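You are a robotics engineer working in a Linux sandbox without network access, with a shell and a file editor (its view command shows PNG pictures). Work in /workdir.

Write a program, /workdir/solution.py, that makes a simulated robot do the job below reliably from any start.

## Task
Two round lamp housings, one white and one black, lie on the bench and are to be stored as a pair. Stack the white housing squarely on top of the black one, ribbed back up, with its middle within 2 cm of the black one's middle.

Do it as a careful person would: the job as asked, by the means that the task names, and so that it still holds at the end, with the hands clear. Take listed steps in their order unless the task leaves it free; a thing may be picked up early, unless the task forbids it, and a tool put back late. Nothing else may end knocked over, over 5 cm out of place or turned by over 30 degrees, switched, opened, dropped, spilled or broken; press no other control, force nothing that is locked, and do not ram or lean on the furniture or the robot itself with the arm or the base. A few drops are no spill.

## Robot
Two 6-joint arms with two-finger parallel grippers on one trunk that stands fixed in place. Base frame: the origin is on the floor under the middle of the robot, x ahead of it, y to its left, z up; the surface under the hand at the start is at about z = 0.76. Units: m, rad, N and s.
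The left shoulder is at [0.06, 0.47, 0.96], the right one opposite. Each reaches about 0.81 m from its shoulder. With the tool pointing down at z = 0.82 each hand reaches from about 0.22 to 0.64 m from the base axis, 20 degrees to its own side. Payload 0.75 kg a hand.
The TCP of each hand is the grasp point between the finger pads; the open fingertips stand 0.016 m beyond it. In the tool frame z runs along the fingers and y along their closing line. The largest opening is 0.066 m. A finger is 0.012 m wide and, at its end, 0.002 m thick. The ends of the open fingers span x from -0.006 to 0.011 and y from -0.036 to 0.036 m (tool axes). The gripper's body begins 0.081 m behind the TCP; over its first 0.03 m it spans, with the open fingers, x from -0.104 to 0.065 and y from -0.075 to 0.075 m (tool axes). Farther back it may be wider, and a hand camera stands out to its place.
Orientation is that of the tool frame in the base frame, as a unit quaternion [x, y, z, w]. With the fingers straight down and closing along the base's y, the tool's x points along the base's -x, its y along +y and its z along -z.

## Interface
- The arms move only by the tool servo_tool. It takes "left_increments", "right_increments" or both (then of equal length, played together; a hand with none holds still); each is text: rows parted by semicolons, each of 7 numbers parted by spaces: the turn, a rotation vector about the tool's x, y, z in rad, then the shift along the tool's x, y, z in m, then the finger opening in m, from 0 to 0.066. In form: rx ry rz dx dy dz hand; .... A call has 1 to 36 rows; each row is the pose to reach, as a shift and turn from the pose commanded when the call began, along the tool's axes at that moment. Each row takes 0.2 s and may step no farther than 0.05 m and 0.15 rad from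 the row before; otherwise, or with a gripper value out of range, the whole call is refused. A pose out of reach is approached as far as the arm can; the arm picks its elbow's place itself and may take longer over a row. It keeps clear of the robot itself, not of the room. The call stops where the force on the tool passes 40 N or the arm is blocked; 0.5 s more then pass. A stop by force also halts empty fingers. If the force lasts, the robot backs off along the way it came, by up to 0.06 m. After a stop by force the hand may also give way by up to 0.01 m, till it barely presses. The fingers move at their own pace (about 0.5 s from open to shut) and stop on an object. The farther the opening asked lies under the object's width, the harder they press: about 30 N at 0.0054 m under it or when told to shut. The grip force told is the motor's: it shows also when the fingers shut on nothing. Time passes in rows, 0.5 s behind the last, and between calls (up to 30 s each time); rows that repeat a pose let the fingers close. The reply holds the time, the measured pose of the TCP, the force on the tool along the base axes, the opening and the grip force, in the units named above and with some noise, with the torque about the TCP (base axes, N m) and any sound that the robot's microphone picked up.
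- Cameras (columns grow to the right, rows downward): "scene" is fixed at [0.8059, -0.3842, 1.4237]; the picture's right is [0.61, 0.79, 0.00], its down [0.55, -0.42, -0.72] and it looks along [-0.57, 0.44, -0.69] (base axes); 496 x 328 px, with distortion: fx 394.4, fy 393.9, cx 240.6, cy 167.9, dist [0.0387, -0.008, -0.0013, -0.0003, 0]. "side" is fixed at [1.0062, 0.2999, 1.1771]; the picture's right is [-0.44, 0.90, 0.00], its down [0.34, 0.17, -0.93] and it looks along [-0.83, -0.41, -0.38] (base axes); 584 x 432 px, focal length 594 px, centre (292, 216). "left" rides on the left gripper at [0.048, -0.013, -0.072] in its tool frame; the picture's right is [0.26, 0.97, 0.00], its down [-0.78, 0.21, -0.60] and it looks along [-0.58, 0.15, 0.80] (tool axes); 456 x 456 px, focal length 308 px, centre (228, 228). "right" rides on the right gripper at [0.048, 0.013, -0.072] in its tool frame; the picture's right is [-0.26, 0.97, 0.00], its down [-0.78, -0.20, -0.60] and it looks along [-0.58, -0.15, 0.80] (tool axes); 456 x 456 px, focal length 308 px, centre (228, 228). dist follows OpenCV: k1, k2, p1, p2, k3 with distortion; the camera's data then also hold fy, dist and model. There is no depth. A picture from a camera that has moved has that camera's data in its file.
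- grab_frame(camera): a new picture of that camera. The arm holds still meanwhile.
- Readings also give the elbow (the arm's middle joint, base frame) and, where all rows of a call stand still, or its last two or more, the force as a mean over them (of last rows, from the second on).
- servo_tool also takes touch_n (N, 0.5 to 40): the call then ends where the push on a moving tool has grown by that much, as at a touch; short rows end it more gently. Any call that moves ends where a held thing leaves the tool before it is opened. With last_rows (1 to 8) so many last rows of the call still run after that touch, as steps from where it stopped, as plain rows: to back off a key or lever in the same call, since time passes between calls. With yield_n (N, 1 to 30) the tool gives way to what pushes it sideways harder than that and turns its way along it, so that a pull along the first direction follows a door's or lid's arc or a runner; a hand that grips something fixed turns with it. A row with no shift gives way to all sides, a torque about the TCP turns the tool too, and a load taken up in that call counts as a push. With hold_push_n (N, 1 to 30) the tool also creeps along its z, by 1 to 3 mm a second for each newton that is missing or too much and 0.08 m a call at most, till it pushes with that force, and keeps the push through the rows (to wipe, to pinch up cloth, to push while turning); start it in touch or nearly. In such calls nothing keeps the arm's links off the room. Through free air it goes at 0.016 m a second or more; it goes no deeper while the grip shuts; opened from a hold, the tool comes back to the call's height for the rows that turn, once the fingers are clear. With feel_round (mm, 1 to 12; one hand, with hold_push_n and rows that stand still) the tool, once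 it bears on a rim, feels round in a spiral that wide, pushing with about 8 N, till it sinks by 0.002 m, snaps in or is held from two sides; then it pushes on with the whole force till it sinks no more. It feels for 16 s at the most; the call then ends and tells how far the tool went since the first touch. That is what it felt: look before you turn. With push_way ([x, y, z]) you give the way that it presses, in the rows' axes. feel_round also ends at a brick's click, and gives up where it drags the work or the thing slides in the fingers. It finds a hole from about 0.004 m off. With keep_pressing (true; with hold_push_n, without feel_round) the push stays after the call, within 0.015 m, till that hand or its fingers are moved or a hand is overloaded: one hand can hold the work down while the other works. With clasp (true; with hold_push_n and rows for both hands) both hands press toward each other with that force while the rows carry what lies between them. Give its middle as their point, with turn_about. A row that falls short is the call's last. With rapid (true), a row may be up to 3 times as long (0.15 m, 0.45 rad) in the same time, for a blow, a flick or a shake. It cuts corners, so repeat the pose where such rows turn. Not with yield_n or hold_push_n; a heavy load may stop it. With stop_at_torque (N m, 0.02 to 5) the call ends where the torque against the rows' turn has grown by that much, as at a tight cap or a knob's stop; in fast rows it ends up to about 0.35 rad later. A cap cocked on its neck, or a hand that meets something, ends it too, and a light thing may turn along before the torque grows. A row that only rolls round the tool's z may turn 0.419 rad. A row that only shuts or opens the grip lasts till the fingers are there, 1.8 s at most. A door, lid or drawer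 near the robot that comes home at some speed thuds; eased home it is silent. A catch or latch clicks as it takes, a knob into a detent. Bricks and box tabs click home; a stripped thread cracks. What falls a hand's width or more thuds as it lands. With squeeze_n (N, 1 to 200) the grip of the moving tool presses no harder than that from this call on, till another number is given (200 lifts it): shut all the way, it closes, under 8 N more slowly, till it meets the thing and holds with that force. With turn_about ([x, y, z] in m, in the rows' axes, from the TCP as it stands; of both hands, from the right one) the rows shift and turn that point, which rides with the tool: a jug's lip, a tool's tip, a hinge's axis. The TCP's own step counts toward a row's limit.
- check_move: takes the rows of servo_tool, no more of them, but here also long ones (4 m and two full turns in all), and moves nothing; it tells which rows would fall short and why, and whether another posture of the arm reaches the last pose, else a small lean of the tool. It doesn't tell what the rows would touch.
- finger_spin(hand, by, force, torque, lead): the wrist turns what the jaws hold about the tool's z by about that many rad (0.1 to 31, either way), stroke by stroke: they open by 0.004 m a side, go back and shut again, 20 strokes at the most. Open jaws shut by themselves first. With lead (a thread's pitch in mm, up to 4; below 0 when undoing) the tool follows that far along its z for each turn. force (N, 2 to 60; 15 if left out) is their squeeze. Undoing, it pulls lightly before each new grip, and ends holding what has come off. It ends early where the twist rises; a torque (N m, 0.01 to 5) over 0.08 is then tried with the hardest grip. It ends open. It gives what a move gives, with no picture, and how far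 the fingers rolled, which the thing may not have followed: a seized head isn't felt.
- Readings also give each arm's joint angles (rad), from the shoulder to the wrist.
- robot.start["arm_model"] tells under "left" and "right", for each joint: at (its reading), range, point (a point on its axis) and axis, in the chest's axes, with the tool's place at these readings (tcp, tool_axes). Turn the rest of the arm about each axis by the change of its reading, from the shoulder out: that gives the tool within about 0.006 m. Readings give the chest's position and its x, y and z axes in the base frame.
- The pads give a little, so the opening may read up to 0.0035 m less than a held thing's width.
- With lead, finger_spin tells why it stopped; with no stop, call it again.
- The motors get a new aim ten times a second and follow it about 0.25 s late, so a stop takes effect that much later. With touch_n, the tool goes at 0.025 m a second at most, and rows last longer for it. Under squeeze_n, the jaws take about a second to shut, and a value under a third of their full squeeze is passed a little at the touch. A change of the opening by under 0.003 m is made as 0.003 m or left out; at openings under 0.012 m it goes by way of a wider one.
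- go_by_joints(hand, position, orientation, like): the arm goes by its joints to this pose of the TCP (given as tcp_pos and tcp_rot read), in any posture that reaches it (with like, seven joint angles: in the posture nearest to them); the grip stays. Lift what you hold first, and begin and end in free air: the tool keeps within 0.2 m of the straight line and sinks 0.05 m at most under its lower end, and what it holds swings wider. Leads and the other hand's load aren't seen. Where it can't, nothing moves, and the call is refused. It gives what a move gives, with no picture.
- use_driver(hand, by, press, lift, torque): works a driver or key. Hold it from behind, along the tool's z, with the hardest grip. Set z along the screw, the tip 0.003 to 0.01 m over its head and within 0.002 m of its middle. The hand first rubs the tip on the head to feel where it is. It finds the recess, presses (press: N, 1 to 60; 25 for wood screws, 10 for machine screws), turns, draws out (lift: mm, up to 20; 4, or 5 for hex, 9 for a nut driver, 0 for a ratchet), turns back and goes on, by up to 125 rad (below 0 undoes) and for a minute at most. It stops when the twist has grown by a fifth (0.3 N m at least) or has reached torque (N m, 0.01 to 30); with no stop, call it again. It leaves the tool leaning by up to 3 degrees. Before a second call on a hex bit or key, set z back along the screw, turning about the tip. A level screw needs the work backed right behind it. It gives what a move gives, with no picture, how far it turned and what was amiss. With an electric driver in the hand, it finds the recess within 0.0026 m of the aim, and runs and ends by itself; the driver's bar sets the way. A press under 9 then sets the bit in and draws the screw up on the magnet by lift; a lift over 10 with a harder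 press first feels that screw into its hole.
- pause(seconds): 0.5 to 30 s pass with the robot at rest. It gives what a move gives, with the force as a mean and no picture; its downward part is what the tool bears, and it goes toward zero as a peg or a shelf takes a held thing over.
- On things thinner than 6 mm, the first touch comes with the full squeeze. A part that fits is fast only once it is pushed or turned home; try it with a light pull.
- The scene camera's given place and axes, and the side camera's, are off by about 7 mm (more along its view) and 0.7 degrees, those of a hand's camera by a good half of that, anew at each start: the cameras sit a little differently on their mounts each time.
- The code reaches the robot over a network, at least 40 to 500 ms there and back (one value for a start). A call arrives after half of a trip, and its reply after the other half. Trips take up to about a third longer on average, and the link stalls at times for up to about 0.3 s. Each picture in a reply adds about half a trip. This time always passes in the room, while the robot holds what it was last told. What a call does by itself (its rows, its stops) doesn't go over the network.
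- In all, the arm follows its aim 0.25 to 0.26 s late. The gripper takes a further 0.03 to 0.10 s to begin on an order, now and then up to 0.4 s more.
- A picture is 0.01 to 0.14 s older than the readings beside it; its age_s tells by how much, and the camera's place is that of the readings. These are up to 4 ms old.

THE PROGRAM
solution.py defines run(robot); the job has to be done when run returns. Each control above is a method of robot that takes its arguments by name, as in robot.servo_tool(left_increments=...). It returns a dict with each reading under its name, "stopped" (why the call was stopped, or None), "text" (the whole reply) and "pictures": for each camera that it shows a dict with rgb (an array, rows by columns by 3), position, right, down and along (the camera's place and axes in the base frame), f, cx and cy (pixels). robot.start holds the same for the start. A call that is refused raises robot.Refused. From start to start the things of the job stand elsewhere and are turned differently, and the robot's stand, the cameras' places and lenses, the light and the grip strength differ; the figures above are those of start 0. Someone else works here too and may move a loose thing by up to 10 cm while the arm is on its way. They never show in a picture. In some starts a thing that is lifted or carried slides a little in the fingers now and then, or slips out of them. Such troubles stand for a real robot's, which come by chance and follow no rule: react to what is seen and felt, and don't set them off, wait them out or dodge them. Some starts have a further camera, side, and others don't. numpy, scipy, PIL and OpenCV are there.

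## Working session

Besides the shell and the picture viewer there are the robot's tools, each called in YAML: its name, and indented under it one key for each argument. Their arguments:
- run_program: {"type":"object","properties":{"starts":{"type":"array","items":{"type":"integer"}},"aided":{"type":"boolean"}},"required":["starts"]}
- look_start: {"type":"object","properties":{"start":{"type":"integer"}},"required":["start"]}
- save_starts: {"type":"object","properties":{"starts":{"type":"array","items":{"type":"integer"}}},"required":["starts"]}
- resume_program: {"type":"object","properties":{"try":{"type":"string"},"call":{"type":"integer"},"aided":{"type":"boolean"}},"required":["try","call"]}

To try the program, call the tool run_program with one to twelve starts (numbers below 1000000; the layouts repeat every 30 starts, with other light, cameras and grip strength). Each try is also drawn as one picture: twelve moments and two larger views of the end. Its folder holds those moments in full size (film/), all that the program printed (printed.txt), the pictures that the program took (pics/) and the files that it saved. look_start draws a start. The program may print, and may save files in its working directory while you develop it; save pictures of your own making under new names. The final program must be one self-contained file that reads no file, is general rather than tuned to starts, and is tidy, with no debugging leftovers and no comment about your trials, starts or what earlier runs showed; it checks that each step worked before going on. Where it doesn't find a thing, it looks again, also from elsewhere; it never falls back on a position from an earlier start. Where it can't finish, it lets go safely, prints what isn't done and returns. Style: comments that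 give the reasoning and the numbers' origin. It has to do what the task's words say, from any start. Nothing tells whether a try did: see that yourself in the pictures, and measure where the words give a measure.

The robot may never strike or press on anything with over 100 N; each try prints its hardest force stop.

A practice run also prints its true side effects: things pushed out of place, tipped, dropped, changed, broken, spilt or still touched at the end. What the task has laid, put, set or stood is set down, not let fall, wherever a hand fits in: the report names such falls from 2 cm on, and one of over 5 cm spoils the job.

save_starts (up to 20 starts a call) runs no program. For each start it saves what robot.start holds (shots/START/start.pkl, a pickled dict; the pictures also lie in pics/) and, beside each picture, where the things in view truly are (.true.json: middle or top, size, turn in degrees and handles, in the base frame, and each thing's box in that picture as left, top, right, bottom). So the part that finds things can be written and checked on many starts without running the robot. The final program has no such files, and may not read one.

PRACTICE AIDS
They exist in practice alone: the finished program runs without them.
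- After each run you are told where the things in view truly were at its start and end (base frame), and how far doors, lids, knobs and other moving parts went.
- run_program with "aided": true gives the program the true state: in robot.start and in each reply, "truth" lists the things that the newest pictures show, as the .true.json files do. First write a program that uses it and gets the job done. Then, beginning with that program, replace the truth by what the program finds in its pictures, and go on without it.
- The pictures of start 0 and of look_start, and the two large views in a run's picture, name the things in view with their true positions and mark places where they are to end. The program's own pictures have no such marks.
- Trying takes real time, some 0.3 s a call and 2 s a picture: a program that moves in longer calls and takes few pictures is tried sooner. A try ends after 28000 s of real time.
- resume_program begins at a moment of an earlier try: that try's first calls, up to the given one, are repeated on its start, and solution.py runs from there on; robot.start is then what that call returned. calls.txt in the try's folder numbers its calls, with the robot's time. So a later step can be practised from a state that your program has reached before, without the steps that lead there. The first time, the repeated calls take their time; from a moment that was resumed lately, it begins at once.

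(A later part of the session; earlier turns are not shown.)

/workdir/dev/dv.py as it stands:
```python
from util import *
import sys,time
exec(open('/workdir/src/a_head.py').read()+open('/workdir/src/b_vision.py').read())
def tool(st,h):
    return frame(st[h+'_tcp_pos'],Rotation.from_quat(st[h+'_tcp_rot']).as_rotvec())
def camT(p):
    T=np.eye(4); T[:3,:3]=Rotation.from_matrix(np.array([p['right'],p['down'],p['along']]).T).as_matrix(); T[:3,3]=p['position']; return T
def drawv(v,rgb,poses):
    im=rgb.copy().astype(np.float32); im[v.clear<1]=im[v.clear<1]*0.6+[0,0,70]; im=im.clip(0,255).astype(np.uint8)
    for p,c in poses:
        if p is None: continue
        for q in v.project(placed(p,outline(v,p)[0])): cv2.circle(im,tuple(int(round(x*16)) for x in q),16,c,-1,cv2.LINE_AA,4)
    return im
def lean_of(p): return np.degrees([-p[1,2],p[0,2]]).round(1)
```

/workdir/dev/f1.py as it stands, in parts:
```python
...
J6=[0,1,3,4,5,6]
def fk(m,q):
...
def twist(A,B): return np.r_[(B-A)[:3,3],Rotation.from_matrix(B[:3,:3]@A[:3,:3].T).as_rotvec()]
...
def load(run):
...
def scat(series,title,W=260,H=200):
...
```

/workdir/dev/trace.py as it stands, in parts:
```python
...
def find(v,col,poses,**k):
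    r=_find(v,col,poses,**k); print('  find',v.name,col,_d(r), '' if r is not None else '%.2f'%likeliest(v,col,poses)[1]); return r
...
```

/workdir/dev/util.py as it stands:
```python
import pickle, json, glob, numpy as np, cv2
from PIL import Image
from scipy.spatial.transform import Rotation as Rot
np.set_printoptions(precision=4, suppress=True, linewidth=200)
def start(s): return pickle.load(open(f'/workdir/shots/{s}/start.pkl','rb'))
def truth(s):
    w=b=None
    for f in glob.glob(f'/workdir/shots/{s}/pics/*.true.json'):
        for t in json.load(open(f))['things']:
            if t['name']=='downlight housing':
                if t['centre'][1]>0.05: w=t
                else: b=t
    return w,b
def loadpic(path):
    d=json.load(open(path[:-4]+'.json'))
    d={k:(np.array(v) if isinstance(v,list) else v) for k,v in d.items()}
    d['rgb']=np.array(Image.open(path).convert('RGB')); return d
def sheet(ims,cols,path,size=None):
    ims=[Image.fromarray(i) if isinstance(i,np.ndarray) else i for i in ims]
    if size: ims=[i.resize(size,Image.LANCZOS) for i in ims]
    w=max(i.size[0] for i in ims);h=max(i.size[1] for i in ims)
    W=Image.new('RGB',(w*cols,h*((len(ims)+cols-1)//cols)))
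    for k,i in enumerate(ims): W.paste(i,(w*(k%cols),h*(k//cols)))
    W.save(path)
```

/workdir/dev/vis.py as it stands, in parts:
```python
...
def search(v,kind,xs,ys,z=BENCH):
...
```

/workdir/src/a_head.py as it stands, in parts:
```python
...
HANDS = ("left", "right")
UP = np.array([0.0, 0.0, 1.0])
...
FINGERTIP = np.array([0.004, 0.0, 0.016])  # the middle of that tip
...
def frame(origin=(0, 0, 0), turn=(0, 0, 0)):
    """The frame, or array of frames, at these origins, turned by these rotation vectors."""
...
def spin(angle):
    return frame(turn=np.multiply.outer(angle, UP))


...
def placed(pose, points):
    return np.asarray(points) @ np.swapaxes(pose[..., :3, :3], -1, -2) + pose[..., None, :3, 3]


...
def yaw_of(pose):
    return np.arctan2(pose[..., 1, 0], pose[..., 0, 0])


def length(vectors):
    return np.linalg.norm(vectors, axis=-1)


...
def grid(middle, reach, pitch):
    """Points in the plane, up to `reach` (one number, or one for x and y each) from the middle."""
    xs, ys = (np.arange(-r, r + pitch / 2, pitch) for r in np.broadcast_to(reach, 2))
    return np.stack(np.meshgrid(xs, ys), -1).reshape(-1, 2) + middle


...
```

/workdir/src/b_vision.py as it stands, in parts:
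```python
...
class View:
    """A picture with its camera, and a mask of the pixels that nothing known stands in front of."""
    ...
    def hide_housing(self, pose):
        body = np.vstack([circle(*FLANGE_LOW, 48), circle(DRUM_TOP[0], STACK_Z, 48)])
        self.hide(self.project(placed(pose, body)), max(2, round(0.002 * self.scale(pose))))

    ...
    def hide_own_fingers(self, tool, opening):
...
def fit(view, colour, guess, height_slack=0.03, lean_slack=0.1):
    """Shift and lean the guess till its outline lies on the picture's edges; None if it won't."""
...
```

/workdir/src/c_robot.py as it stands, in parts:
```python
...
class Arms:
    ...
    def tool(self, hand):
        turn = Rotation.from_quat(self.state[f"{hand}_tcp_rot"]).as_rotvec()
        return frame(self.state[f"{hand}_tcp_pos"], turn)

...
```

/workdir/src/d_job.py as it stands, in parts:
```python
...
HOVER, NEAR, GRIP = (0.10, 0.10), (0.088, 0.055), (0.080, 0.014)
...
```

```bash
cd /workdir/dev && cat > f4.py <<'E'
from f1 import *
st,log=pickle.load(open('/workdir/runs/009_start12/log.pkl','rb'))
ims=[]
for h in HANDS:
    m=st['arm_model'][h]
    cmd=tool(log[8][2],h); L=[];TAU=[];FF=[];E=[]
    for k,(tag,ch,s) in enumerate(log[1:]):
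        q=np.array(s[h+'_joint angles'])[J6]
        if tag=='j':
            qp=np.array(log[k][2][h+'_joint angles'])[J6]
            c=np.linalg.inv(fk(m,qp)[0])@fk(m,qp+ch)[0]; cmd=cmd@c
        T,J=fk(m,q); e=twist(tool(s,h),cmd); lag=np.linalg.solve(J,e)
        F=np.r_[s[h+'_ft_force'],s[h+'_ft_torque']]
        L.append(lag);TAU.append(J.T@F);FF.append(F);E.append(e)
    L,TAU,FF,E=map(np.array,(L,TAU,FF,E))
    for j in range(6):
        A=np.c_[L[:,j],np.ones(len(L))]; x=np.linalg.lstsq(A,TAU[:,j],rcond=None)[0]
        print(h,j,'K',x,'res',np.std(A@x-TAU[:,j]).round(3),'sd',np.std(TAU[:,j]).round(3),'lag sd',np.std(L[:,j]).round(4))
        ims.append(scat([(L[:,j]*1000,TAU[:,j],(0,0,255)),(L[:8,j]*1000,TAU[:8,j],(255,0,0))],'%s j%d'%(h,j)))
    A=np.c_[FF,np.ones(len(FF))]; x=np.linalg.lstsq(A,E,rcond=None)[0]; print((x.T*1000).round(2),'res',(np.std(A@x-E,0)*1000).round(2),(np.std(E,0)*1000).round(2))
    for F,t,l in list(zip(FF,TAU,L))[:24]: print(F,t.round(2),(l*1000).round())
sheet(ims,6,'tmp.png')
E
python3 f4.py; grep -n "" /workdir/runs/009_start12/calls.txt | sed -n '1,16p' | cut -c1-200
```

```text
left 0 K [-118.892    -0.1023] res 1.06 sd 1.066 lag sd 0.001
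left 1 K [-69.6845   0.0634] res 2.046 sd 2.199 lag sd 0.0116
left 2 K [-95.4941  -1.4763] res 3.525 sd 3.568 lag sd 0.0058
left 3 K [ 2.1172 -0.0403] res 0.269 sd 0.269 lag sd 0.0022
left 4 K [-197.8606    1.3054] res 2.25 sd 2.495 lag sd 0.0054
left 5 K [-2.563   0.0231] res 0.04 sd 0.042 lag sd 0.0044
[[ -0.19  -0.15  -0.32   1.13   1.55  -0.56   0.54]
 [ -0.13  -0.12   0.38  -0.55  -0.52   2.79  -1.  ]
 [  0.46  -0.02  -2.59   2.22   2.1   -2.65   3.74]
 [  0.09   0.35   3.47  -8.1  -13.06  -5.36  -1.22]
 [  0.1    0.23   3.04  -6.77 -11.98   3.37   1.55]
 [ -1.1   -0.92  -0.45   3.07  -2.55  -9.21   6.14]] res [0.65 0.48 1.46 2.49 2.84 2.64] [0.98 1.01 7.64 9.19 7.89 2.91]
[ 4.3  -5.1   6.3   0.37  0.16 -0.12] [-0.31 -3.96 -3.43  0.36 -1.26 -0.02] [ 0. 13.  7. -1. -3.  4.]
[ 3.2  -3.5   5.8   0.32  0.16 -0.15] [-0.27 -3.58 -2.86  0.31 -0.9  -0.04] [-1. 11.  9.  2. -5. -1.]
[ 1.5  -2.8   5.    0.32  0.11 -0.13] [ 0.35 -3.02 -2.24  0.33 -0.55 -0.05] [-0. 11.  5.  1. -2.  1.]
[-0.5  -0.4   4.    0.23  0.09 -0.12] [ 0.53 -2.3  -1.27  0.27  0.01 -0.06] [-0. 11.  3.  1. -2.  2.]
[-1.1   1.3   3.4   0.23  0.17 -0.09] [ 0.2  -1.78 -0.62  0.17  0.37  0.01] [-0. 10.  1.  1. -0.  1.]
[-2.3   4.    2.6   0.12  0.05 -0.03] [-0.2  -1.27  0.14 -0.05  0.74  0.  ] [ 1.  6.  1. -3. -1.  3.]
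[-2.6   2.4   1.8   0.04  0.02 -0.03] [ 0.53 -0.89  0.15  0.13  0.59 -0.02] [ 0.  5. -4. -1.  5.  3.]
[-1.4   1.1   0.3  -0.01  0.01 -0.02] [ 0.36 -0.08  0.28  0.06  0.32 -0.01] [-0.  0.  0.  0.  0. -0.]
[  9.9  -11.3    3.4    0.32   0.2   -0.16] [-0.98 -2.73 -4.26  0.3  -2.58 -0.03] [ 0.  5. -7. -3. 10.  8.]
[-2.6   2.5   1.5  -0.06 -0.04  0.01] [ 0.46 -0.79  0.17  0.12  0.5  -0.01] [ 0. 10. -9. -3. 11.  9.]
[ 7.4  -8.3   4.9   0.35  0.19 -0.14] [-0.76 -3.43 -3.95  0.32 -1.97 -0.02] [  1.  13. -11.  -2.  15.  10.]
[-12.    14.8    0.8    0.    -0.01   0.01] [ 0.97  0.77  4.03 -0.27  3.41  0.  ] [ 1. 15. -9. -3.  5.  8.]
[-14.2   17.3    0.2   -0.24  -0.27   0.13] [ 1.12  1.12  4.73 -0.37  3.7  -0.03] [  0.  15. -11.  -2.   9.  10.]
[ 4.5  -5.8   6.5   0.35  0.21 -0.19] [-0.09 -4.23 -3.7   0.48 -1.32 -0.05] [  1.  21. -15.  -6.  16.  12.]
[-19.4   22.8   -1.3   -0.29  -0.17   0.15] [ 1.84  2.88  7.19 -0.43  5.26  0.04] [ -0.  13. -13.  -1.   6.   8.]
[ 0.    0.2   4.9   0.32  0.24 -0.12] [ 0.05 -2.68 -1.37  0.25  0.13  0.02] [ 0. 16. -8. -1.  9.  7.]
[-19.7   21.8   -1.1   -0.32  -0.22   0.14] [ 2.37  2.66  6.93 -0.29  5.13  0.01] [  0.  12. -15.  -2.   9.  10.]
[-14.1   15.9   -0.6   -0.12  -0.24   0.1 ] [ 1.6   1.84  4.97 -0.36  3.71 -0.04] [  1.   7. -13.  -6.   7.  11.]
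[-4.    5.5   0.7   0.09  0.18 -0.09] [ 0.22  0.29  1.52 -0.07  1.4   0.01] [ 0.  0. -9. -3.  5.  9.]
[  9.3  -10.3    2.     0.32   0.19  -0.14] [-1.05 -2.   -3.61  0.18 -2.32 -0.02] [ 0. -5. -7. -6.  7. 12.]
[-9.8   9.6  -2.9  -0.24 -0.26  0.14] [ 1.56  2.57  3.91 -0.21  2.38 -0.01] [  0. -12.  -4.  -5.   1.  11.]
[-0.2   1.   -2.5  -0.13  0.05  0.06] [-0.31  1.58  1.06 -0.12  0.22  0.07] [  1. -15.  -6.  -3.   3.  14.]
[ 13.5  -15.7   -0.9    0.33   0.2   -0.14] [-1.31 -0.67 -4.12  0.12 -3.37 -0.02] [  0. -19.  -7.  -2.   5.  15.]
[-0.2  -0.8  -5.3  -0.22 -0.24  0.17] [ 0.22  2.98  1.51 -0.25 -0.1   0.02] [  0. -25.  -4.  -1.   1.  15.]
right 0 K [14.9229 -0.1542] res 0.631 sd 0.631 lag sd 0.0011
right 1 K [-87.881   -0.3362] res 0.672 sd 1.139 lag sd 0.0105
right 2 K [-309.3789    1.231 ] res 1.506 sd 1.694 lag sd 0.0025
right 3 K [-13.5056   0.0209] res 0.266 sd 0.269 lag sd 0.0031
right 4 K [-73.4153  -0.6985] res 0.953 sd 0.998 lag sd 0.004
right 5 K [-1.3992 -0.0084] res 0.042 sd 0.042 lag sd 0.0032
[[ -0.24   0.22  -0.43  -3.14   3.47   0.44  -0.33]
 [  0.06  -0.3   -0.16  -0.88   0.18   0.93   0.35]
 [  0.12   0.07  -1.33  -2.88   2.67   1.74   0.9 ]
 [  0.32  -0.61  -1.26   4.65  -6.09  13.72   2.8 ]
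 [  0.62  -1.01   3.6   12.58 -20.27  -1.88  -2.75]
 [  0.63  -1.1    0.42   0.39   4.17 -16.09  -4.18]] res [0.46 0.42 0.8  2.08 2.93 2.41] [ 1.07  0.61  4.38  4.54 10.11  2.76]
[ 0.9   0.6   5.9  -0.09  0.32  0.25] [ 0.24 -2.25 -1.74  0.46  0.24 -0.04] [-1. 11.  6.  4. -6. -5.]
[ 0.5   1.3   5.7  -0.11  0.32  0.25] [ 0.6  -2.15 -1.64  0.52  0.32 -0.04] [-1. 10.  4.  3. -4.  0.]
[ 0.5  -0.4   4.7  -0.06  0.3   0.2 ] [-0.07 -1.72 -1.17  0.27  0.27 -0.01] [ 0.  9.  2.  0. -4.  2.]
[-1.3  -0.5   4.9  -0.1   0.25  0.22] [ 0.36 -1.74 -0.69  0.21  0.6  -0.06] [ 1.  9.  2.  1. -4.  0.]
[-3.   -0.8   2.4  -0.05  0.12  0.07] [ 0.52 -0.71  0.46  0.03  0.74  0.  ] [ 2.  6.  2. -2. -4.  4.]
[-2.5  -0.8   3.5   0.01  0.07  0.08] [ 0.41 -1.27 -0.08  0.15  0.61 -0.03] [ 1.  4.  2. -1. -4.  3.]
[-2.5  -0.3   1.4  -0.04  0.02  0.02] [ 0.53 -0.41  0.44  0.02  0.53 -0.01] [ 1.  3.  0. -1. -2.  1.]
[-1.    0.1   0.1  -0.04 -0.03  0.02] [ 0.3  -0.    0.26 -0.04  0.18 -0.03] [ 0.  0. -0.  0.  0.  0.]
[-6.1  -2.8   1.4   0.07 -0.07 -0.08] [ 0.4  -0.27  1.76 -0.22  1.11  0.03] [ 0.  4.  1.  4. -0. -1.]
[-5.   -3.    3.3  -0.01  0.2   0.14] [ 0.28 -0.85  1.17 -0.18  1.24 -0.02] [-0.  9.  0.  4. -0. -1.]
[-7.4  -1.    2.2  -0.11 -0.28 -0.12] [ 1.34 -0.68  1.6  -0.11  1.18 -0.04] [ 0.  6.  3.  3. -2. -1.]
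[-10.2   -4.4    0.6    0.05  -0.3   -0.21] [ 0.7   0.21  3.3  -0.54  1.65  0.02] [ 1.  5.  3.  4. -3. -1.]
[-6.   -1.9   3.   -0.05  0.06  0.07] [ 0.85 -0.77  1.36 -0.11  1.29 -0.03] [ 0.  8.  3.  5. -2.  0.]
[-5.9  -2.7   2.5   0.09 -0.24 -0.18] [ 0.29 -0.86  1.25 -0.1   0.88  0.03] [ 1. 10.  3.  7. -3. -0.]
[-5.   -2.1   2.9  -0.13 -0.2  -0.09] [ 0.38 -0.97  0.91 -0.19  0.78 -0.02] [ 0.  8.  5.  3. -5. -0.]
[-6.1  -3.1   1.5   0.08 -0.19 -0.12] [ 0.26 -0.33  1.72 -0.27  0.99  0.  ] [ 1.  8.  2.  3. -1.  4.]
[-4.   -1.2   1.6  -0.09 -0.31 -0.14] [ 0.41 -0.62  0.74 -0.15  0.46 -0.04] [ 1.  3.  2.  3. -1.  3.]
[-1.1   0.2   2.6  -0.1   0.14  0.08] [ 0.42 -0.86 -0.22  0.14  0.4   0.01] [ 1. -3.  3.  4. -5.  3.]
[-1.2   0.1  -1.6  -0.04 -0.2  -0.07] [ 0.26  0.59  0.64 -0.17  0.01 -0.04] [ 1. -8.  3.  4. -5.  3.]
[-1.2  -0.7  -2.8   0.07 -0.03 -0.05] [-0.01  1.24  1.19 -0.25  0.16  0.03] [  1. -14.   4.   4.  -8.   1.]
[ 5.9   2.1  -1.9   0.03  0.35  0.18] [-0.51  0.64 -1.31  0.2  -0.79  0.02] [  1. -18.   4.   3.  -4.  -1.]
[ 1.3   0.5  -5.6   0.06 -0.33 -0.27] [-0.41  1.94  0.74 -0.26 -0.73  0.06] [  1. -23.   5.   7.  -5.  -1.]
[14.    4.5  -3.3  -0.07  0.31  0.24] [-1.57  0.6  -3.82  0.35 -2.41 -0.04] [ -0. -26.   6.   5.  -5.   2.]
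[ 9.4   3.6  -6.7   0.02 -0.02  0.01] [-1.    2.07 -1.62  0.02 -1.93 -0.02] [  1. -29.   4.  -0.  -5.   6.]
1:1 3.7 s servo_tool
2:2 10.2 s servo_tool
3:3 11.4 s servo_tool
4:4 12.8 s servo_tool
5:5 14.1 s pause
6:6 15.9 s pause
7:7 18.7 s pause
8:8 23.5 s pause
9:9 32.3 s pause
10:10 49.1 s pause
11:11 79.9 s pause
12:12 81.1 s servo_tool
13:13 82.4 s servo_tool
14:14 83.6 s servo_tool
15:15 84.8 s servo_tool
16:16 86.0 s servo_tool
```

View /workdir/dev/tmp.png

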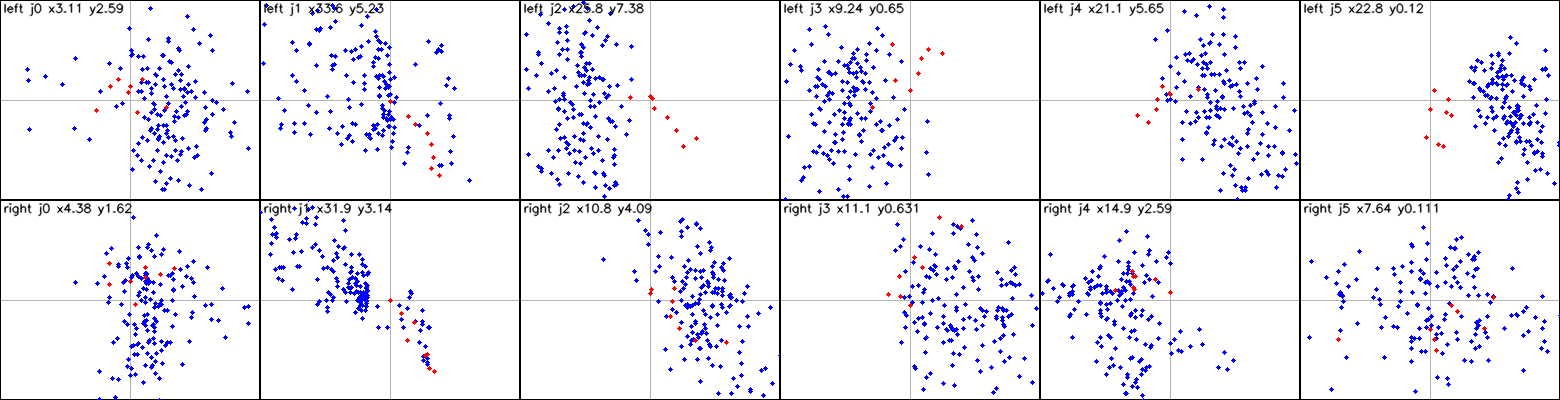

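```bash
cd /workdir/dev && cat > f5.py <<'E'
from f1 import *
def things(s):
    H=[t for t in s['truth'] if 'yaw' in t]
    return H
for run in sys.argv[1:]:
    st,log=pickle.load(open('/workdir/runs/%s/log.pkl'%run,'rb')); ref=None
    print(run)
    for ch,s in log:
        held=all(0.009<s[h+'_width']<0.017 for h in HANDS)
        H=things(s)
        if len(H)<2: continue
        w,b=(H[0],H[1])
        tips={h:placed(tool(s,h),[FINGERTIP])[0] for h in HANDS}
        mid=(tips['left']+tips['right'])/2; d=tips['left']-tips['right']
        if held and ref is None: ref=(mid-np.array(w['centre']),d.copy())
        if ref is not None:
            e=(mid-ref[0]-w['centre'])*1000
            cl=[t['now'] for t in s['truth'] if 'now' in t]
            print('  t%5.1f'%s['time'],'err',e.round(1),'len %.1f dz %.1f'%((length(d)-length(ref[1]))*1000,(d-ref[1])[2]*1000),'w-b',((np.array(w['centre'])-b['centre'])*1000).round(),'tilt',w['tilt'],cl[:2])
        if not held and ref is not None: ref=None; print('  -- released; black yaw',b['yaw'])
E
python3 f5.py 008_start12 008_start17 008_start1 | cut -c1-140
```

```text
008_start12
  t 52.7 err [0. 0. 0.] len 0.0 dz 0.0 w-b [ 11. 230.   1.] tilt 0 [-0.0, 0.1]
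  t 54.5 err [ 0.4 -0.6  0.4] len 0.9 dz 2.4 w-b [  3. 231.   3.] tilt 2 [1.8, -0.0]
  t 56.3 err [-0.4  0.1 -0.5] len 0.3 dz 1.1 w-b [ 10. 230.  26.] tilt 0 [0.4, -0.0]
  t 58.2 err [0.  0.1 0.1] len 0.9 dz 1.7 w-b [ 11. 229.  52.] tilt 0 [0.4, -0.0]
  t 60.0 err [-0.4 -0.8  0. ] len 0.8 dz 8.6 w-b [ 11. 195.  65.] tilt 3 [2.5, -0.0]
  t 61.4 err [0.5 0.2 0.1] len 0.5 dz 2.3 w-b [ 10. 191.  58.] tilt 1 [-0.0, 2.9]
  t 63.2 err [-0.2  0.1  0.8] len 0.4 dz 7.1 w-b [  4. 154.  48.] tilt 3 [3.0, 1.3]
  t 64.4 err [-0.4  0.7  0.9] len 0.0 dz 1.5 w-b [  6. 153.  52.] tilt 0 [-0.0, 3.8]
  t 66.3 err [-1.   1.2  0.9] len -0.9 dz 0.2 w-b [  3. 115.  53.] tilt 0 [-0.0, 3.8]
  t 68.2 err [-1.4  1.6  1.5] len -1.8 dz -1.1 w-b [ 0. 78. 53.] tilt 1 [-0.0, 4.1]
  t 70.0 err [-0.5  1.3  1.1] len -2.5 dz -2.2 w-b [-3. 40. 52.] tilt 1 [-0.0, 4.5]
  t 71.9 err [-1.5  1.7  1.8] len -3.3 dz -2.7 w-b [-5.  2. 52.] tilt 1 [-0.0, 4.7]
  t 74.8 err [-1.5  2.2  2.1] len -2.7 dz -11.1 w-b [-3.  0. 46.] tilt 4 [-0.0, 7.7]
  t 76.6 err [-1.6  1.8  2.8] len -2.6 dz -1.0 w-b [-4.  0. 39.] tilt 0 [4.6, 3.2]
  t 77.8 err [-1.2  1.5  2.5] len -3.0 dz -1.6 w-b [-4.  0. 39.] tilt 0 [4.7, 1.7]
  t 80.2 err [-0.1 -0.3 -1.2] len 1.0 dz 5.9 w-b [-6.  0. 39.] tilt 7 [-0.0, -0.0]
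  -- released; black yaw -77.0
008_start17
  t 68.4 err [0. 0. 0.] len 0.0 dz 0.0 w-b [ 56. 207.   1.] tilt 0 [0.1, 0.0]
  t 70.1 err [ 0.2 -0.5  1. ] len 2.6 dz 6.4 w-b [ 49. 206.   5.] tilt 3 [4.6, -0.0]
  t 71.8 err [0.4 1.3 4.2] len 3.3 dz 5.4 w-b [ 57. 205.  22.] tilt 0 [-0.0, -0.0]
  t 73.5 err [1.  1.  4.9] len 4.2 dz 2.7 w-b [ 54. 205.  45.] tilt 0 [-0.0, 0.0]
  t 74.6 err [0.4 1.4 5.2] len 4.4 dz 2.4 w-b [ 56. 205.  47.] tilt 0 [-0.0, -0.0]
  t 76.3 err [0.8 1.5 5.3] len 3.6 dz 4.9 w-b [ 52. 174.  56.] tilt 1 [-0.0, -0.0]
  t 77.7 err [0.6 1.  6. ] len 3.5 dz 3.3 w-b [ 51. 171.  51.] tilt 1 [-0.0, -0.0]
  t 78.8 err [0.6 1.6 5.6] len 2.9 dz -3.0 w-b [ 49. 170.  48.] tilt 2 [-0.0, -0.0]
  t 80.6 err [-0.1  1.4  6. ] len 2.7 dz 3.5 w-b [ 38. 137.  43.] tilt 0 [-0.0, -0.0]
  t 82.3 err [0.  1.9 5.8] len 2.7 dz 4.2 w-b [ 33. 100.  46.] tilt 0 [-0.0, -0.0]
  t 84.0 err [0.1 1.8 5.6] len 2.0 dz 1.9 w-b [25. 65. 48.] tilt 1 [-0.0, -0.0]
  t 85.7 err [0.2 1.5 6.3] len 1.6 dz -1.0 w-b [18. 31. 47.] tilt 2 [-0.0, -0.0]
  t 87.5 err [-0.1  2.7  6.2] len 1.2 dz -2.5 w-b [10. -5. 46.] tilt 2 [-0.0, -0.0]
  t 89.5 err [0.4 2.6 6.6] len -0.3 dz -14.4 w-b [ 2. -2. 40.] tilt 6 [-0.0, -0.0]
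  t 90.8 err [-0.3  2.5  6.8] len -0.2 dz -14.4 w-b [ 2.  0. 42.] tilt 6 [-0.0, -0.0]
  t 92.0 err [-0.6  2.7  6.4] len -0.8 dz -5.2 w-b [ 4. -1. 47.] tilt 3 [-0.0, -0.0]
  t 94.4 err [-0.4  1.7  6.4] len -1.9 dz 4.7 w-b [ 7. -1. 44.] tilt 2 [-0.0, -0.0]
  t 96.0 err [-0.2  1.4  6. ] len -2.0 dz 13.1 w-b [ 6. -3. 41.] tilt 4 [-0.0, -0.0]
  t 97.7 err [0.1 2.2 5.9] len -2.7 dz 5.7 w-b [ 5. -3. 36.] tilt 3 [-0.0, 0.7]
  t 99.6 err [-6.2  6.2  7. ] len -18.6 dz 2.1 w-b [11. -9. 33.] tilt 9 [-0.0, -0.0]
  -- released; black yaw 179.0
  t113.3 err [0. 0. 0.] len 0.0 dz 0.0 w-b [14. -9. 32.] tilt 10 [-0.0, -0.0]
  t115.5 err [ 2.5 -1.   1.2] len 1.0 dz -14.5 w-b [ 7. -4. 52.] tilt 2 [4.7, 0.3]
  t117.0 err [ 3.1 -1.3  1.2] len 0.4 dz -9.7 w-b [11. -3. 68.] tilt 1 [2.2, 1.0]
  t118.1 err [ 2.3 -1.6  1.1] len 0.4 dz -6.9 w-b [ 6.  2. 70.] tilt 2 [1.1, 1.9]
  t120.0 err [ 2.5 -1.3  0.2] len 0.4 dz -7.5 w-b [-1. -2. 70.] tilt 2 [0.8, 2.2]
  t122.5 err [ 2.1 -1.4  0.7] len -0.8 dz -5.5 w-b [ 3. -2. 68.] tilt 3 [-0.0, 1.3]
  t124.0 err [ 1.7 -1.6  1.5] len 0.6 dz 0.8 w-b [ 0. -3. 56.] tilt 5 [-0.0, 5.3]
  t125.3 err [ 2.4 -1.5  1.4] len 0.7 dz -4.1 w-b [-2. -3. 53.] tilt 3 [2.3, 3.5]
  t127.2 err [ 1.6 -1.3 15.2] len 1.3 dz -4.4 w-b [-1. -3. 39.] tilt 0 [-0.0, -0.0]
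  -- released; black yaw 179.0
008_start1
  t 74.5 err [0. 0. 0.] len 0.0 dz 0.0 w-b [122. 185.   1.] tilt 0 [0.1, 0.0]
  t 76.2 err [-0.3 -0.6  0.3] len 0.2 dz 1.2 w-b [115. 183.   4.] tilt 1 [2.3, 0.0]
  t 78.0 err [-0.2 -0.3  0.3] len -0.2 dz 0.4 w-b [122. 185.  27.] tilt 0 [0.5, 0.2]
  t 79.7 err [0.1 0.  0.6] len -0.4 dz 0.3 w-b [121. 185.  52.] tilt 0 [-0.0, 0.5]
  t 81.4 err [-0.6  0.2  0.4] len 0.3 dz -1.1 w-b [104. 154.  56.] tilt 1 [-0.0, 1.6]
  t 83.1 err [-0.2  0.4  0.6] len 0.7 dz -1.9 w-b [ 81. 121.  54.] tilt 1 [-0.0, 2.0]
  t 85.0 err [-0.2 -1.   0.3] len 1.2 dz 2.2 w-b [60. 91. 56.] tilt 1 [1.0, -0.0]
  t 86.7 err [-0.8 -1.4  1.1] len 2.5 dz 7.7 w-b [40. 59. 59.] tilt 2 [3.3, -0.0]
  t 87.8 err [-0.7 -0.8  1.1] len 1.8 dz 0.1 w-b [40. 57. 54.] tilt 1 [-0.0, 3.6]
  t 89.6 err [-0.8 -1.9  0.2] len 3.2 dz 3.5 w-b [18. 28. 50.] tilt 1 [1.2, 2.2]
  t 91.3 err [-0.7 -1.8  0.7] len 3.6 dz 1.1 w-b [-2. -6. 52.] tilt 1 [-0.0, 2.8]
  t 93.2 err [ 0.2 -1.7  0.8] len 3.4 dz -2.9 w-b [-2. -4. 52.] tilt 2 [-0.0, 3.8]
  t 94.4 err [-1.  -1.6  0.8] len 1.9 dz -11.0 w-b [ 1.  1. 52.] tilt 5 [1.2, -0.0]
  t 95.7 err [-0.6 -2.1  0.5] len 1.7 dz -10.5 w-b [ 1.  2. 51.] tilt 5 [0.8, -0.0]
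  t 98.3 err [-0.2 -2.3  0.6] len 1.3 dz 2.8 w-b [ 4.  2. 43.] tilt 1 [-0.0, -0.0]
  t 99.6 err [-0.8 -2.1  0.1] len 1.3 dz 4.3 w-b [ 1.  0. 40.] tilt 1 [-0.0, -0.0]
  t100.8 err [-0.2 -2.1 -0.3] len 1.3 dz 3.7 w-b [ 0. -1. 40.] tilt 0 [-0.0, -0.0]
  t102.9 err [18.7 -6.6  3. ] len -1.1 dz 3.2 w-b [-10.   5.  35.] tilt 7 [-0.0, -0.0]
  -- released; black yaw 3.0
```

```bash
cd /workdir/dev && cat v2.py; ls ../runs/008_start12/pics | head -50 | tr '\n' ' '; cat ../runs/008_start12/pics/$(ls ../runs/008_start12/pics | grep left.json | tail -2 | head -1); grep -h -B4 -A1 black_below ../runs/00[78]*/printed.txt | grep -v '^  \.' | cut -c1-110 | head -90
```

```text
from dv import *
st=start(0); D='/workdir/runs/006_start0/pics/'
M={};SH={}
for h in HANDS:
    T=tool(st,h); M[h]=np.linalg.inv(camT(st['pictures'][h]))@T; SH[h]=mount_error(View(st['pictures'][h]),T,0.066)[0]
ims=[]
for n,w,xy,z in [('022_left',.066,(.456,.044),0),('027_left',.066,(.456,.044),0),('037_left',.0126,(.454,.043),0),('045_left',.0126,(.421,-.062),.06),('049_left',.0126,(.378,-.171),.055),('056_left',.0126,(.378,-.171),.039),('060_left',.066,(.378,-.169),.039),('063_left',.066,(.378,-.168),.039),
   ('023_right',.066,(.456,.044),0),('028_right',.066,(.456,.044),0),('038_right',.0126,(.454,.043),0),('046_right',.0126,(.421,-.062),.06),('050_right',.0126,(.378,-.171),.055),('057_right',.0126,(.378,-.171),.039),('061_right',.066,(.378,-.169),.039),('064_right',.066,(.378,-.168),.039)]:
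    h=n[4:]; pic=loadpic(D+n+'.png'); T=camT(pic)@M[h]
    v=View(pic); v.origin+=T[:3,:3]@SH[h]; v.hide_own_fingers(T,w)
    P=level(grid(np.array(xy)+.002,0.05,0.005),z)
    sc=likeliest(v,'white',P)[1]
    o=find(v,'white',P); line='%10s %.2f '%(n,sc); b=None
    if o:
        line+='W %s %s sh %.2f '%(((o.pose[:3,3]-[*xy,.76+z])*1000).round(1),lean_of(o.pose),o.share)
        c=toward_clip(v,o.pose@spin(np.radians(96))); line+='yaw %s '%(None if c is None else round(np.degrees(yaw_of(c))))
        v.hide_housing(o.pose)
        P=level(grid(xy,0.13,0.005)); p,sc=likeliest(v,'black',P); b=find(v,'black',P,height_slack=0.005,lean_slack=0.05)
        line+='| sc %.2f %s '%(sc,((xy_of(p)-[.38,-.169])*1000).round())
        if b: line+='B %s %s sh %.2f off %s true %s'%(((b.pose[:3,3]-[.38,-.169,.76])*1000).round(1),lean_of(b.pose),b.share,((xy_of(b.pose)-xy_of(o.pose))*1000).round(1),((np.array([.38,-.169])-xy)*1000).round())
    print(line)
    ims.append(drawv(v,pic['rgb'],[(o and o.pose,(0,255,0)),(b and b.pose,(255,255,0))]))
sheet(ims[2:8]+ims[10:],4,'tmp.png')
000_left.json 000_left.png 000_right.json 000_right.png 000_scene.json 000_scene.png 000_side.json 000_side.png 001_left.json 001_left.png 002_right.json 002_right.png 003_scene.json 003_scene.png 004_side.json 004_side.png 008_left.json 008_left.png 010_left.json 010_left.png 018_right.json 018_right.png 032_left.json 032_left.png 033_right.json 033_right.png 034_scene.json 034_scene.png 035_side.json 035_side.png 038_left.json 038_left.png 040_right.json 040_right.png 042_left.json 042_left.png 043_right.json 043_right.png 061_left.json 061_left.png 062_right.json 062_right.png 071_left.json 071_left.png 072_right.json 072_right.png 074_scene.json 074_scene.png 075_side.json 075_side.png {"position": [0.4339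, 0.0356, 0.8766], "right": [0.9623, 0.219, -0.1611], "down": [0.2201, -0.2797, 0.9345], "along": [0.1596, -0.9348, -0.3172], "f": 308.0, "cx": 228.0, "cy": 228.0, "age_s": 0.107}  find left#74 black [ 0.3523 -0.1128  0.7724] lean [-4.5  1.6] yaw -0 
  find right#75 black [ 0.3514 -0.1057  0.7616] lean [ 0.6 -4.1] yaw -0 
  black_below [0.0017 0.0043]
--
  miss {'left': array([-0.5, -2.5,  5.8]), 'right': array([-1.1, -0.5, -3.8])}
  find left#79 black [ 0.3527 -0.1129  0.7735] lean [-5.3  1.6] yaw -0 
  find right#80 black [ 0.352  -0.1053  0.7619] lean [ 1. -4.] yaw -0 
  black_below [ 0.0014 -0.0002]
--
  find left#58 black [ 0.3308 -0.0696  0.7622] lean [-1.2  1.4] yaw -0 
  find right#59 black [ 0.3257 -0.0656  0.755 ] lean [ 0.3 -0.7] yaw -0 
  black_below [0.0014 0.0021]
--
  find left#58 black [ 0.3642 -0.113   0.7607] lean [-1.5 -4.3] yaw 0 
  find right#59 black [ 0.3561 -0.1075  0.7534] lean [-0.5 -1.3] yaw 0 
  black_below [0.001 0.005]
--
  miss {'left': array([ 1.1, -1.3,  5.4]), 'right': array([-1.7, -0.1, -0.1])}
  find left#63 black [ 0.3631 -0.1129  0.7601] lean [-1.5 -4.1] yaw 0 
  find right#64 black [ 0.3569 -0.1075  0.7532] lean [-1.1 -1.3] yaw 0 
  black_below [-0.0009 -0.0032]
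--
  find left#54 black [ 0.4068 -0.2314  0.7577] lean [-1.5 -1.4] yaw 0 
  find right#55 black [ 0.4112 -0.2277  0.7612] lean [0.8 1.2] yaw 0 
  black_below [-0.0046 -0.0013]
  find left#57 black [ 0.4068 -0.2312  0.7574] lean [-1.2 -1.7] yaw 0 
  find right#58 black [ 0.4112 -0.2275  0.7623] lean [1.9 1.3] yaw 0 
  black_below [-0.0009  0.0015]
--
  find left#69 black [ 0.4256 -0.1581  0.7749] lean [-5.3  1.1] yaw -0 
  find right#70 black [ 0.4132 -0.1604  0.7607] lean [1.  2.9] yaw 0 
  black_below [-0.0061  0.0025]
--
  miss {'left': array([1.7, 0.1, 6.4]), 'right': array([ 2.4, -1.5, -0.8])}
  find left#74 black [ 0.4265 -0.1569  0.7751] lean [-5.5  0.8] yaw -0 
  find right#75 black [ 0.4134 -0.1599  0.7603] lean [0.8 3.1] yaw 0 
  black_below [0.0025 0.0017]
--
  find left#51 black None 0.25
  find right#52 black [ 0.3583 -0.0248  0.762 ] lean [1.6 1.8] yaw 0 
  black_below [-0.0388  0.0423]
--
  find left#59 black [ 0.3593 -0.0272  0.7643] lean [-2.5 -0.6] yaw 0 
  find right#60 black [ 0.3574 -0.0269  0.7626] lean [2.2 1.1] yaw 0 
  black_below [-0.0008 -0.0032]
--
  miss {'left': array([-1.4, -2.7,  1. ]), 'right': array([-0.3,  0.1,  4.5])}
  find left#73 black [ 0.3524 -0.113   0.7726] lean [-4.3  1.6] yaw -0 
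  find right#74 black [ 0.3515 -0.1052  0.7623] lean [ 0.7 -4.1] yaw -0 
  black_below [0.0036 0.0047]
--
  miss {'left': array([-1.2, -3.2,  6.7]), 'right': array([-1.4, -1.4, -3.7])}
  find left#78 black [ 0.3526 -0.1128  0.7744] lean [-5.6  1.8] yaw -0 
  find right#79 black [ 0.3519 -0.105   0.7623] lean [ 0.7 -4. ] yaw -0 
  black_below [ 0.0009 -0.0013]
--
  find left#50 black [ 0.4523 -0.1332  0.7632] lean [-1.5  1.1] yaw -0 
  find right#51 black [ 0.4451 -0.1273  0.7582] lean [0.8 2.9] yaw 0 
  black_below [ 0.0034 -0.0015]
--
  find left#73 black [ 0.3307 -0.0698  0.7626] lean [-1.1  1.4] yaw -0 
  find right#74 black [ 0.3256 -0.0659  0.754 ] lean [-0.4 -0.4] yaw 0 
  black_below [-0.011   0.0044]
  find left#78 black [ 0.3248 -0.0695  0.7633] lean [-1.8  1.7] yaw -0 
  find right#79 black [ 0.3205 -0.0659  0.7551] lean [ 0.3 -0.7] yaw -0 
  black_below [-0.0036  0.0008]
--
  find left#101 black [ 0.3117 -0.0707  0.7621] lean [-1.   1.7] yaw -0 
  find right#102 black [ 0.3077 -0.0683  0.7539] lean [-0.4 -0.6] yaw 0 
  black_below [-0.0064 -0.004 ]
  find left#104 black [ 0.3114 -0.0705  0.7621] lean [-1.1  1.6] yaw -0 
  find right#105 black [ 0.3075 -0.068   0.754 ] lean [-0.4 -0.7] yaw 0 
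  black_below [ 0.0003 -0.0002]
```

```bash
cd /workdir/dev && cat > ds.py <<'E'
# in-hand pictures of old runs with truth
from dv import *
import re,os
def parse(run):
    D='/workdir/runs/%s/'%run
    files=[f for f in sorted(glob.glob(D+'pics/*.png')) if not os.path.basename(f).startswith('000')]
    st={h:loadpic(D+'pics/000_%s.png'%h) for h in HANDS}
    s0=start(int(run.split('start')[1])); M={h:np.linalg.inv(camT(s0['pictures'][h]))@tool(s0,h) for h in HANDS}
    out=[];seenN=[];mount={h:np.zeros(3) for h in HANDS};w={h:0.066 for h in HANDS};tr=None;flat={};cur={}
    for l in open(D+'printed.txt'):
        if l.startswith('  mount'):
            mount[l.split()[1]]=np.array(eval(re.search(r'array\((\[.*?\])',l).group(1)))
        elif l.startswith('  .'):
            for k,h in (('l','left'),('r','right')):
                m=re.search(r' %s \[[^\]]*\] w([\d.]+)'%k,l)
                if m: w[h]=float(m.group(1))
            t=re.findall(r'(\[[-\d., ]+\]) y([-\d.]+) t(\d+)',l)
            if len(t)==2: tr=[(np.array(eval(a)),float(b),int(c)) for a,b,c in t]
        elif l.startswith('  find'):
            cam,n=l.split()[1].split('#')
            if n not in seenN:
                seenN.append(n); f=files[len(seenN)-1]; assert cam in f,(cam,f)
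                last=dict(f=f,cam=cam,w=w.get(cam),mount=mount.get(cam),M=M.get(cam),tr=tr)
                if cam in HANDS and max(w.values())<0.02: cur[cam]=dict(last,near=flat[cam])
        elif l.startswith('  see_white'):
            m=re.search(r'\[(.*?)\] lean \[(.*?)\] yaw (\S+)',l)
            flat[last['cam']]=dict(last,pos=np.array(m.group(1).split(),float),yaw=np.radians(float(m.group(3))))
        elif l.startswith('  black_below'):
            if len(cur)==2: out.append(dict(cur,run=run))
            cur={}
    return out
def mk(e):
    pic=loadpic(e['f']); T=camT(pic)@e['M']; v=View(pic); v.origin+=T[:3,:3]@e['mount']; v.hide_own_fingers(T,e['w']); return v,T,pic
if __name__=='__main__':
    S=[]
    for r in sorted(os.listdir('/workdir/runs')):
        if r[:3] in('007','008'): S+=parse(r)
    for s in S:
        for h in HANDS:
            n=s[h]['near']; v,T,_=mk(n); n['pose']=fit(v,'white',frame(n['pos'])@spin(n['yaw'])); n['T']=T
    pickle.dump(S,open('ds.pkl','wb')); print(len(S))
E
python3 ds.py && cat > v3.py <<'E'
from ds import *
S=pickle.load(open('ds.pkl','rb')); ims=[]
for s in S:
    (wc,_,wt),(bc,_,_)=s['left']['tr']; true=(bc-wc)*1000; true[2]+=0; line='%-12s tilt %d/%d true %s'%(s['run'],wt,s['left']['near']['tr'][0][2],true.round())
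    for h in HANDS:
        e=s[h]; v,T,pic=mk(e); n=e['near']
        # housing in the tool at GRIP: as planned
        yaw=yaw_of(n['pose']); tip=placed(T,[FINGERTIP])[0]
        L=frame(turn=np.cross(UP,n['pose'][:3,2]))
        guess=frame(tip)@L@spin(yaw)@frame((-0.08,0,-0.014))
        w=fit(v,'white',guess,height_slack=0.01,lean_slack=0.05)
        if w is None: line+=' no white'; continue
        v.hide_housing(w)
        P=frame(w[:3,3])@L@frame(np.c_[grid(0,0.06,0.005),np.full(625,true[2]/1000+0.002)])
        b=find(v,'black',P,height_slack=0.01,lean_slack=0.02)
        if b is None: line+=' no black'; continue
        d=L[:3,:3].T@(b[:3,3]-placed(w,[[0,0,0.021]])[0])*1000+[0,0,20]
        d0=(b[:3,3]-w[:3,3])*1000
        line+=' | flat %-12s w %-12s b %-12s e %-16s'%(lean_of(n['pose']),lean_of(w),lean_of(b),(d-true).round(1))
        s[h+'_e']=d-true; s[h+'_e0']=d0-true
        ims.append(drawv(v,pic['rgb'],[(w,(0,255,0)),(b,(255,255,0))]))
    if 'left_e' in s and 'right_e' in s: line+=' => %s raw %s'%(((s['left_e']+s['right_e'])/2).round(1),((s['left_e0']+s['right_e0'])/2).round(1))
    print(line)
sheet(ims[::3][:8],4,'tmp.png')
E
python3 v3.py
```

```text
18
007_start1   tilt 2/0 true [  1.   5. -52.] | flat [-2.9  0. ]  w [-3.6  0.4]  b [-4.2  1.5]  e [-1.6  1.   2.9] | flat [-0.2 -4. ]  w [-0.1 -5.3]  b [ 0.6 -4.1]  e [-0.2  0.4 -1.7] => [-0.9  0.7  0.6] raw [ 0.8 -0.5  1.6]
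007_start1   tilt 4/0 true [  0.  -1. -52.] | flat [-2.9  0. ]  w [-6.6  1.8]  b [-5.3  1.6]  e [-1.3  0.8  4.2] | flat [-0.2 -4. ]  w [-3.  -4.6]  b [ 1. -4.]    e [ 0.1  0.3 -1.3] => [-0.6  0.6  1.5] raw [1.5 0.5 2.5]
007_start17  tilt 1/0 true [  2.   2. -50.] | flat [0.8 1.5]    w [-1.5  1.4]  b [-1.2  1.5]  e [-0.1 -0.5  1.4] | flat [-1.9 -1.6]  w [-1.2 -1.3]  b [-0.1 -0.7]  e [-1.1  1.4 -1. ] => [-0.6  0.5  0.2] raw [-0.5  0.3  1.1]
007_start2   tilt 2/0 true [ -1.   6. -51.] | flat [ 1.3 -4.6]  w [-3.4 -4.7]  b [-1.4 -4.4]  e [ 0.  -2.6  0.2] | flat [-3.5 -3. ]  w [-1.2 -2.8]  b [-0.6 -1.4]  e [-2.9  1.7 -2.3] => [-1.4 -0.4 -1. ] raw [ 1.9 -1.1 -0.2]
007_start2   tilt 2/0 true [ -3.  -3. -44.] | flat [ 1.3 -4.6]  w [-1.4 -4.9]  b [-1.2 -4.3]  e [ 0.  -0.6  2.1] | flat [-3.5 -3. ]  w [-2.  -2.4]  b [-1.1 -1.3]  e [-1.5  1.7 -1.7] => [-0.7  0.5  0.2] raw [ 2.1 -0.2  1.1]
007_start28  tilt 0/1 true [ -5.  -2. -52.] | flat [ 2.6 -1.8]  w [-0.1 -3.3]  b [-1.5 -1.4]  e [ 0.7 -1.5  3.1] | flat [-0.3  1.1]  w [3.4 1.4]    b [0.7 1.3]    e [-0.   1.3 -3.9] => [ 0.3 -0.1 -0.4] raw [0.3 0.7 0.5]
007_start28  tilt 1/1 true [ -1.   0. -52.] | flat [ 2.6 -1.8]  w [-0.4 -3.3]  b [-1.1 -1.7]  e [ 0.5 -0.8  3. ] | flat [-0.3  1.1]  w [2.1 1.3]    b [1.8 1.2]    e [-0.3  1.8 -2. ] => [0.1 0.5 0.5] raw [0.1 1.6 1.5]
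007_start4   tilt 3/0 true [ -4.   5. -50.] | flat [-3.4  0.2]  w [-8.1 -0.9]  b [-5.4  1. ]  e [-1.2 -2.5 -0.9] | flat [-2.1  1.3]  w [-2.4  0.6]  b [0.8 2.8]    e [-0.9 -0.1  2.8] => [-1.  -1.3  0.9] raw [-1.9 -2.7  1.8]
007_start4   tilt 5/0 true [  4.   3. -46.] | flat [-3.4  0.2]  w [-10.1  -1.2] b [-5.2  1. ]  e [-0.7 -2.1 -1.7] | flat [-2.1  1.3]  w [-3.3  0.8]  b [0.6 2.9]    e [-0.5  0.8  0.4] => [-0.6 -0.7 -0.7] raw [-1.5 -1.4  0.1]
007_start6   tilt 1/1 true [-38.  39. -52.] no black | flat [0.3 2.2]    w [0.9 0.5]    b [1.7 2.2]    e [ 1.5  4.  -5.2]
007_start6   tilt 2/1 true [ -1.  -4. -53.] | flat [-0.2 -1. ]  w [-1.8 -0.5]  b [-2.3 -0.6]  e [ 0.3 -0.6  4. ] | flat [0.3 2.2]    w [1.5 0.9]    b [1.8 1.4]    e [ 1.2  0.9 -2.4] => [0.7 0.2 0.8] raw [0.  0.3 1.8]
008_start1   tilt 1/0 true [  2.   6. -52.] | flat [-3.  -0.2]  w [-2.8  1.2]  b [-4.2  1.6]  e [-1.5  0.9  3.3] | flat [-0.4 -4.2]  w [ 0.7 -4.7]  b [ 0.5 -4.1]  e [ 0.   0.7 -3. ] => [-0.7  0.8  0.1] raw [ 1.5 -0.9  1.1]
008_start1   tilt 5/0 true [ -1.  -2. -51.] | flat [-3.  -0.2]  w [-4.8  2. ]  b [-5.6  1.8]  e [-1.1  2.2  8.4] | flat [-0.4 -4.2]  w [-3.2 -4. ]  b [ 0.5 -4.1]  e [ 0.1  0.2 -2.4] => [-0.5  1.2  3. ] raw [1.9 0.7 4. ]
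008_start12  tilt 1/0 true [  5.  -2. -52.] | flat [-0.4  0.9]  w [-3.6  0.4]  b [-1.5  1.1]  e [ 0.2 -0.5 -2. ] | flat [-2.2  2.3]  w [0.8 2.1]    b [0.7 2.9]    e [-0.3  3.7 -2.8] => [-0.   1.6 -2.4] raw [-1.6  0.5 -1.5]
008_start17  tilt 2/0 true [-10.   5. -46.] | flat [0.9 1.4]    w [-3.8  0.6]  b [-1.1  1.4]  e [-0.4 -2.4 -1.3] | flat [-1.9 -1.6]  w [-1.8 -2.3]  b [-0.4 -0.5]  e [-1.2  0.5 -1.7] => [-0.8 -0.9 -1.5] raw [-1.  -0.6 -0.6]
008_start17  tilt 3/0 true [ -4.   1. -47.] | flat [0.9 1.4]    w [-4.1  1.2]  b [-1.5  1.8]  e [ 0.5 -2.2 -0.6] | flat [-1.9 -1.6]  w [-2.5 -1.5]  b [ 0.1 -0.7]  e [-0.   0.7 -1.5] => [ 0.2 -0.7 -1. ] raw [ 0.3 -0.2 -0.1]
008_start17  tilt 2/9 true [ -6.  -2. -70.] | flat [5.2 8.9]    w [1.4 0.5]    b [-1.1  1.5]  e [12.1 -8.2  0. ] | flat [2.9 7.6]    w [ 3.2 -2.2]  b [-0.2 -0.6]  e [14.2 -6.8 -1.8] => [13.1 -7.5 -0.9] raw [-0.3 -1.9 -0.4]
008_start17  tilt 2/9 true [  1.   2. -70.] | flat [5.2 8.9]    w [1.  0.6]    b [-0.9  1.6]  e [11.7 -8.5  0.9] | flat [2.9 7.6]    w [ 2.4 -1.5]  b [-0.3 -0.7]  e [13.4 -7.1  0.4] => [12.5 -7.8  0.7] raw [-0.6 -2.1  0.5]
```

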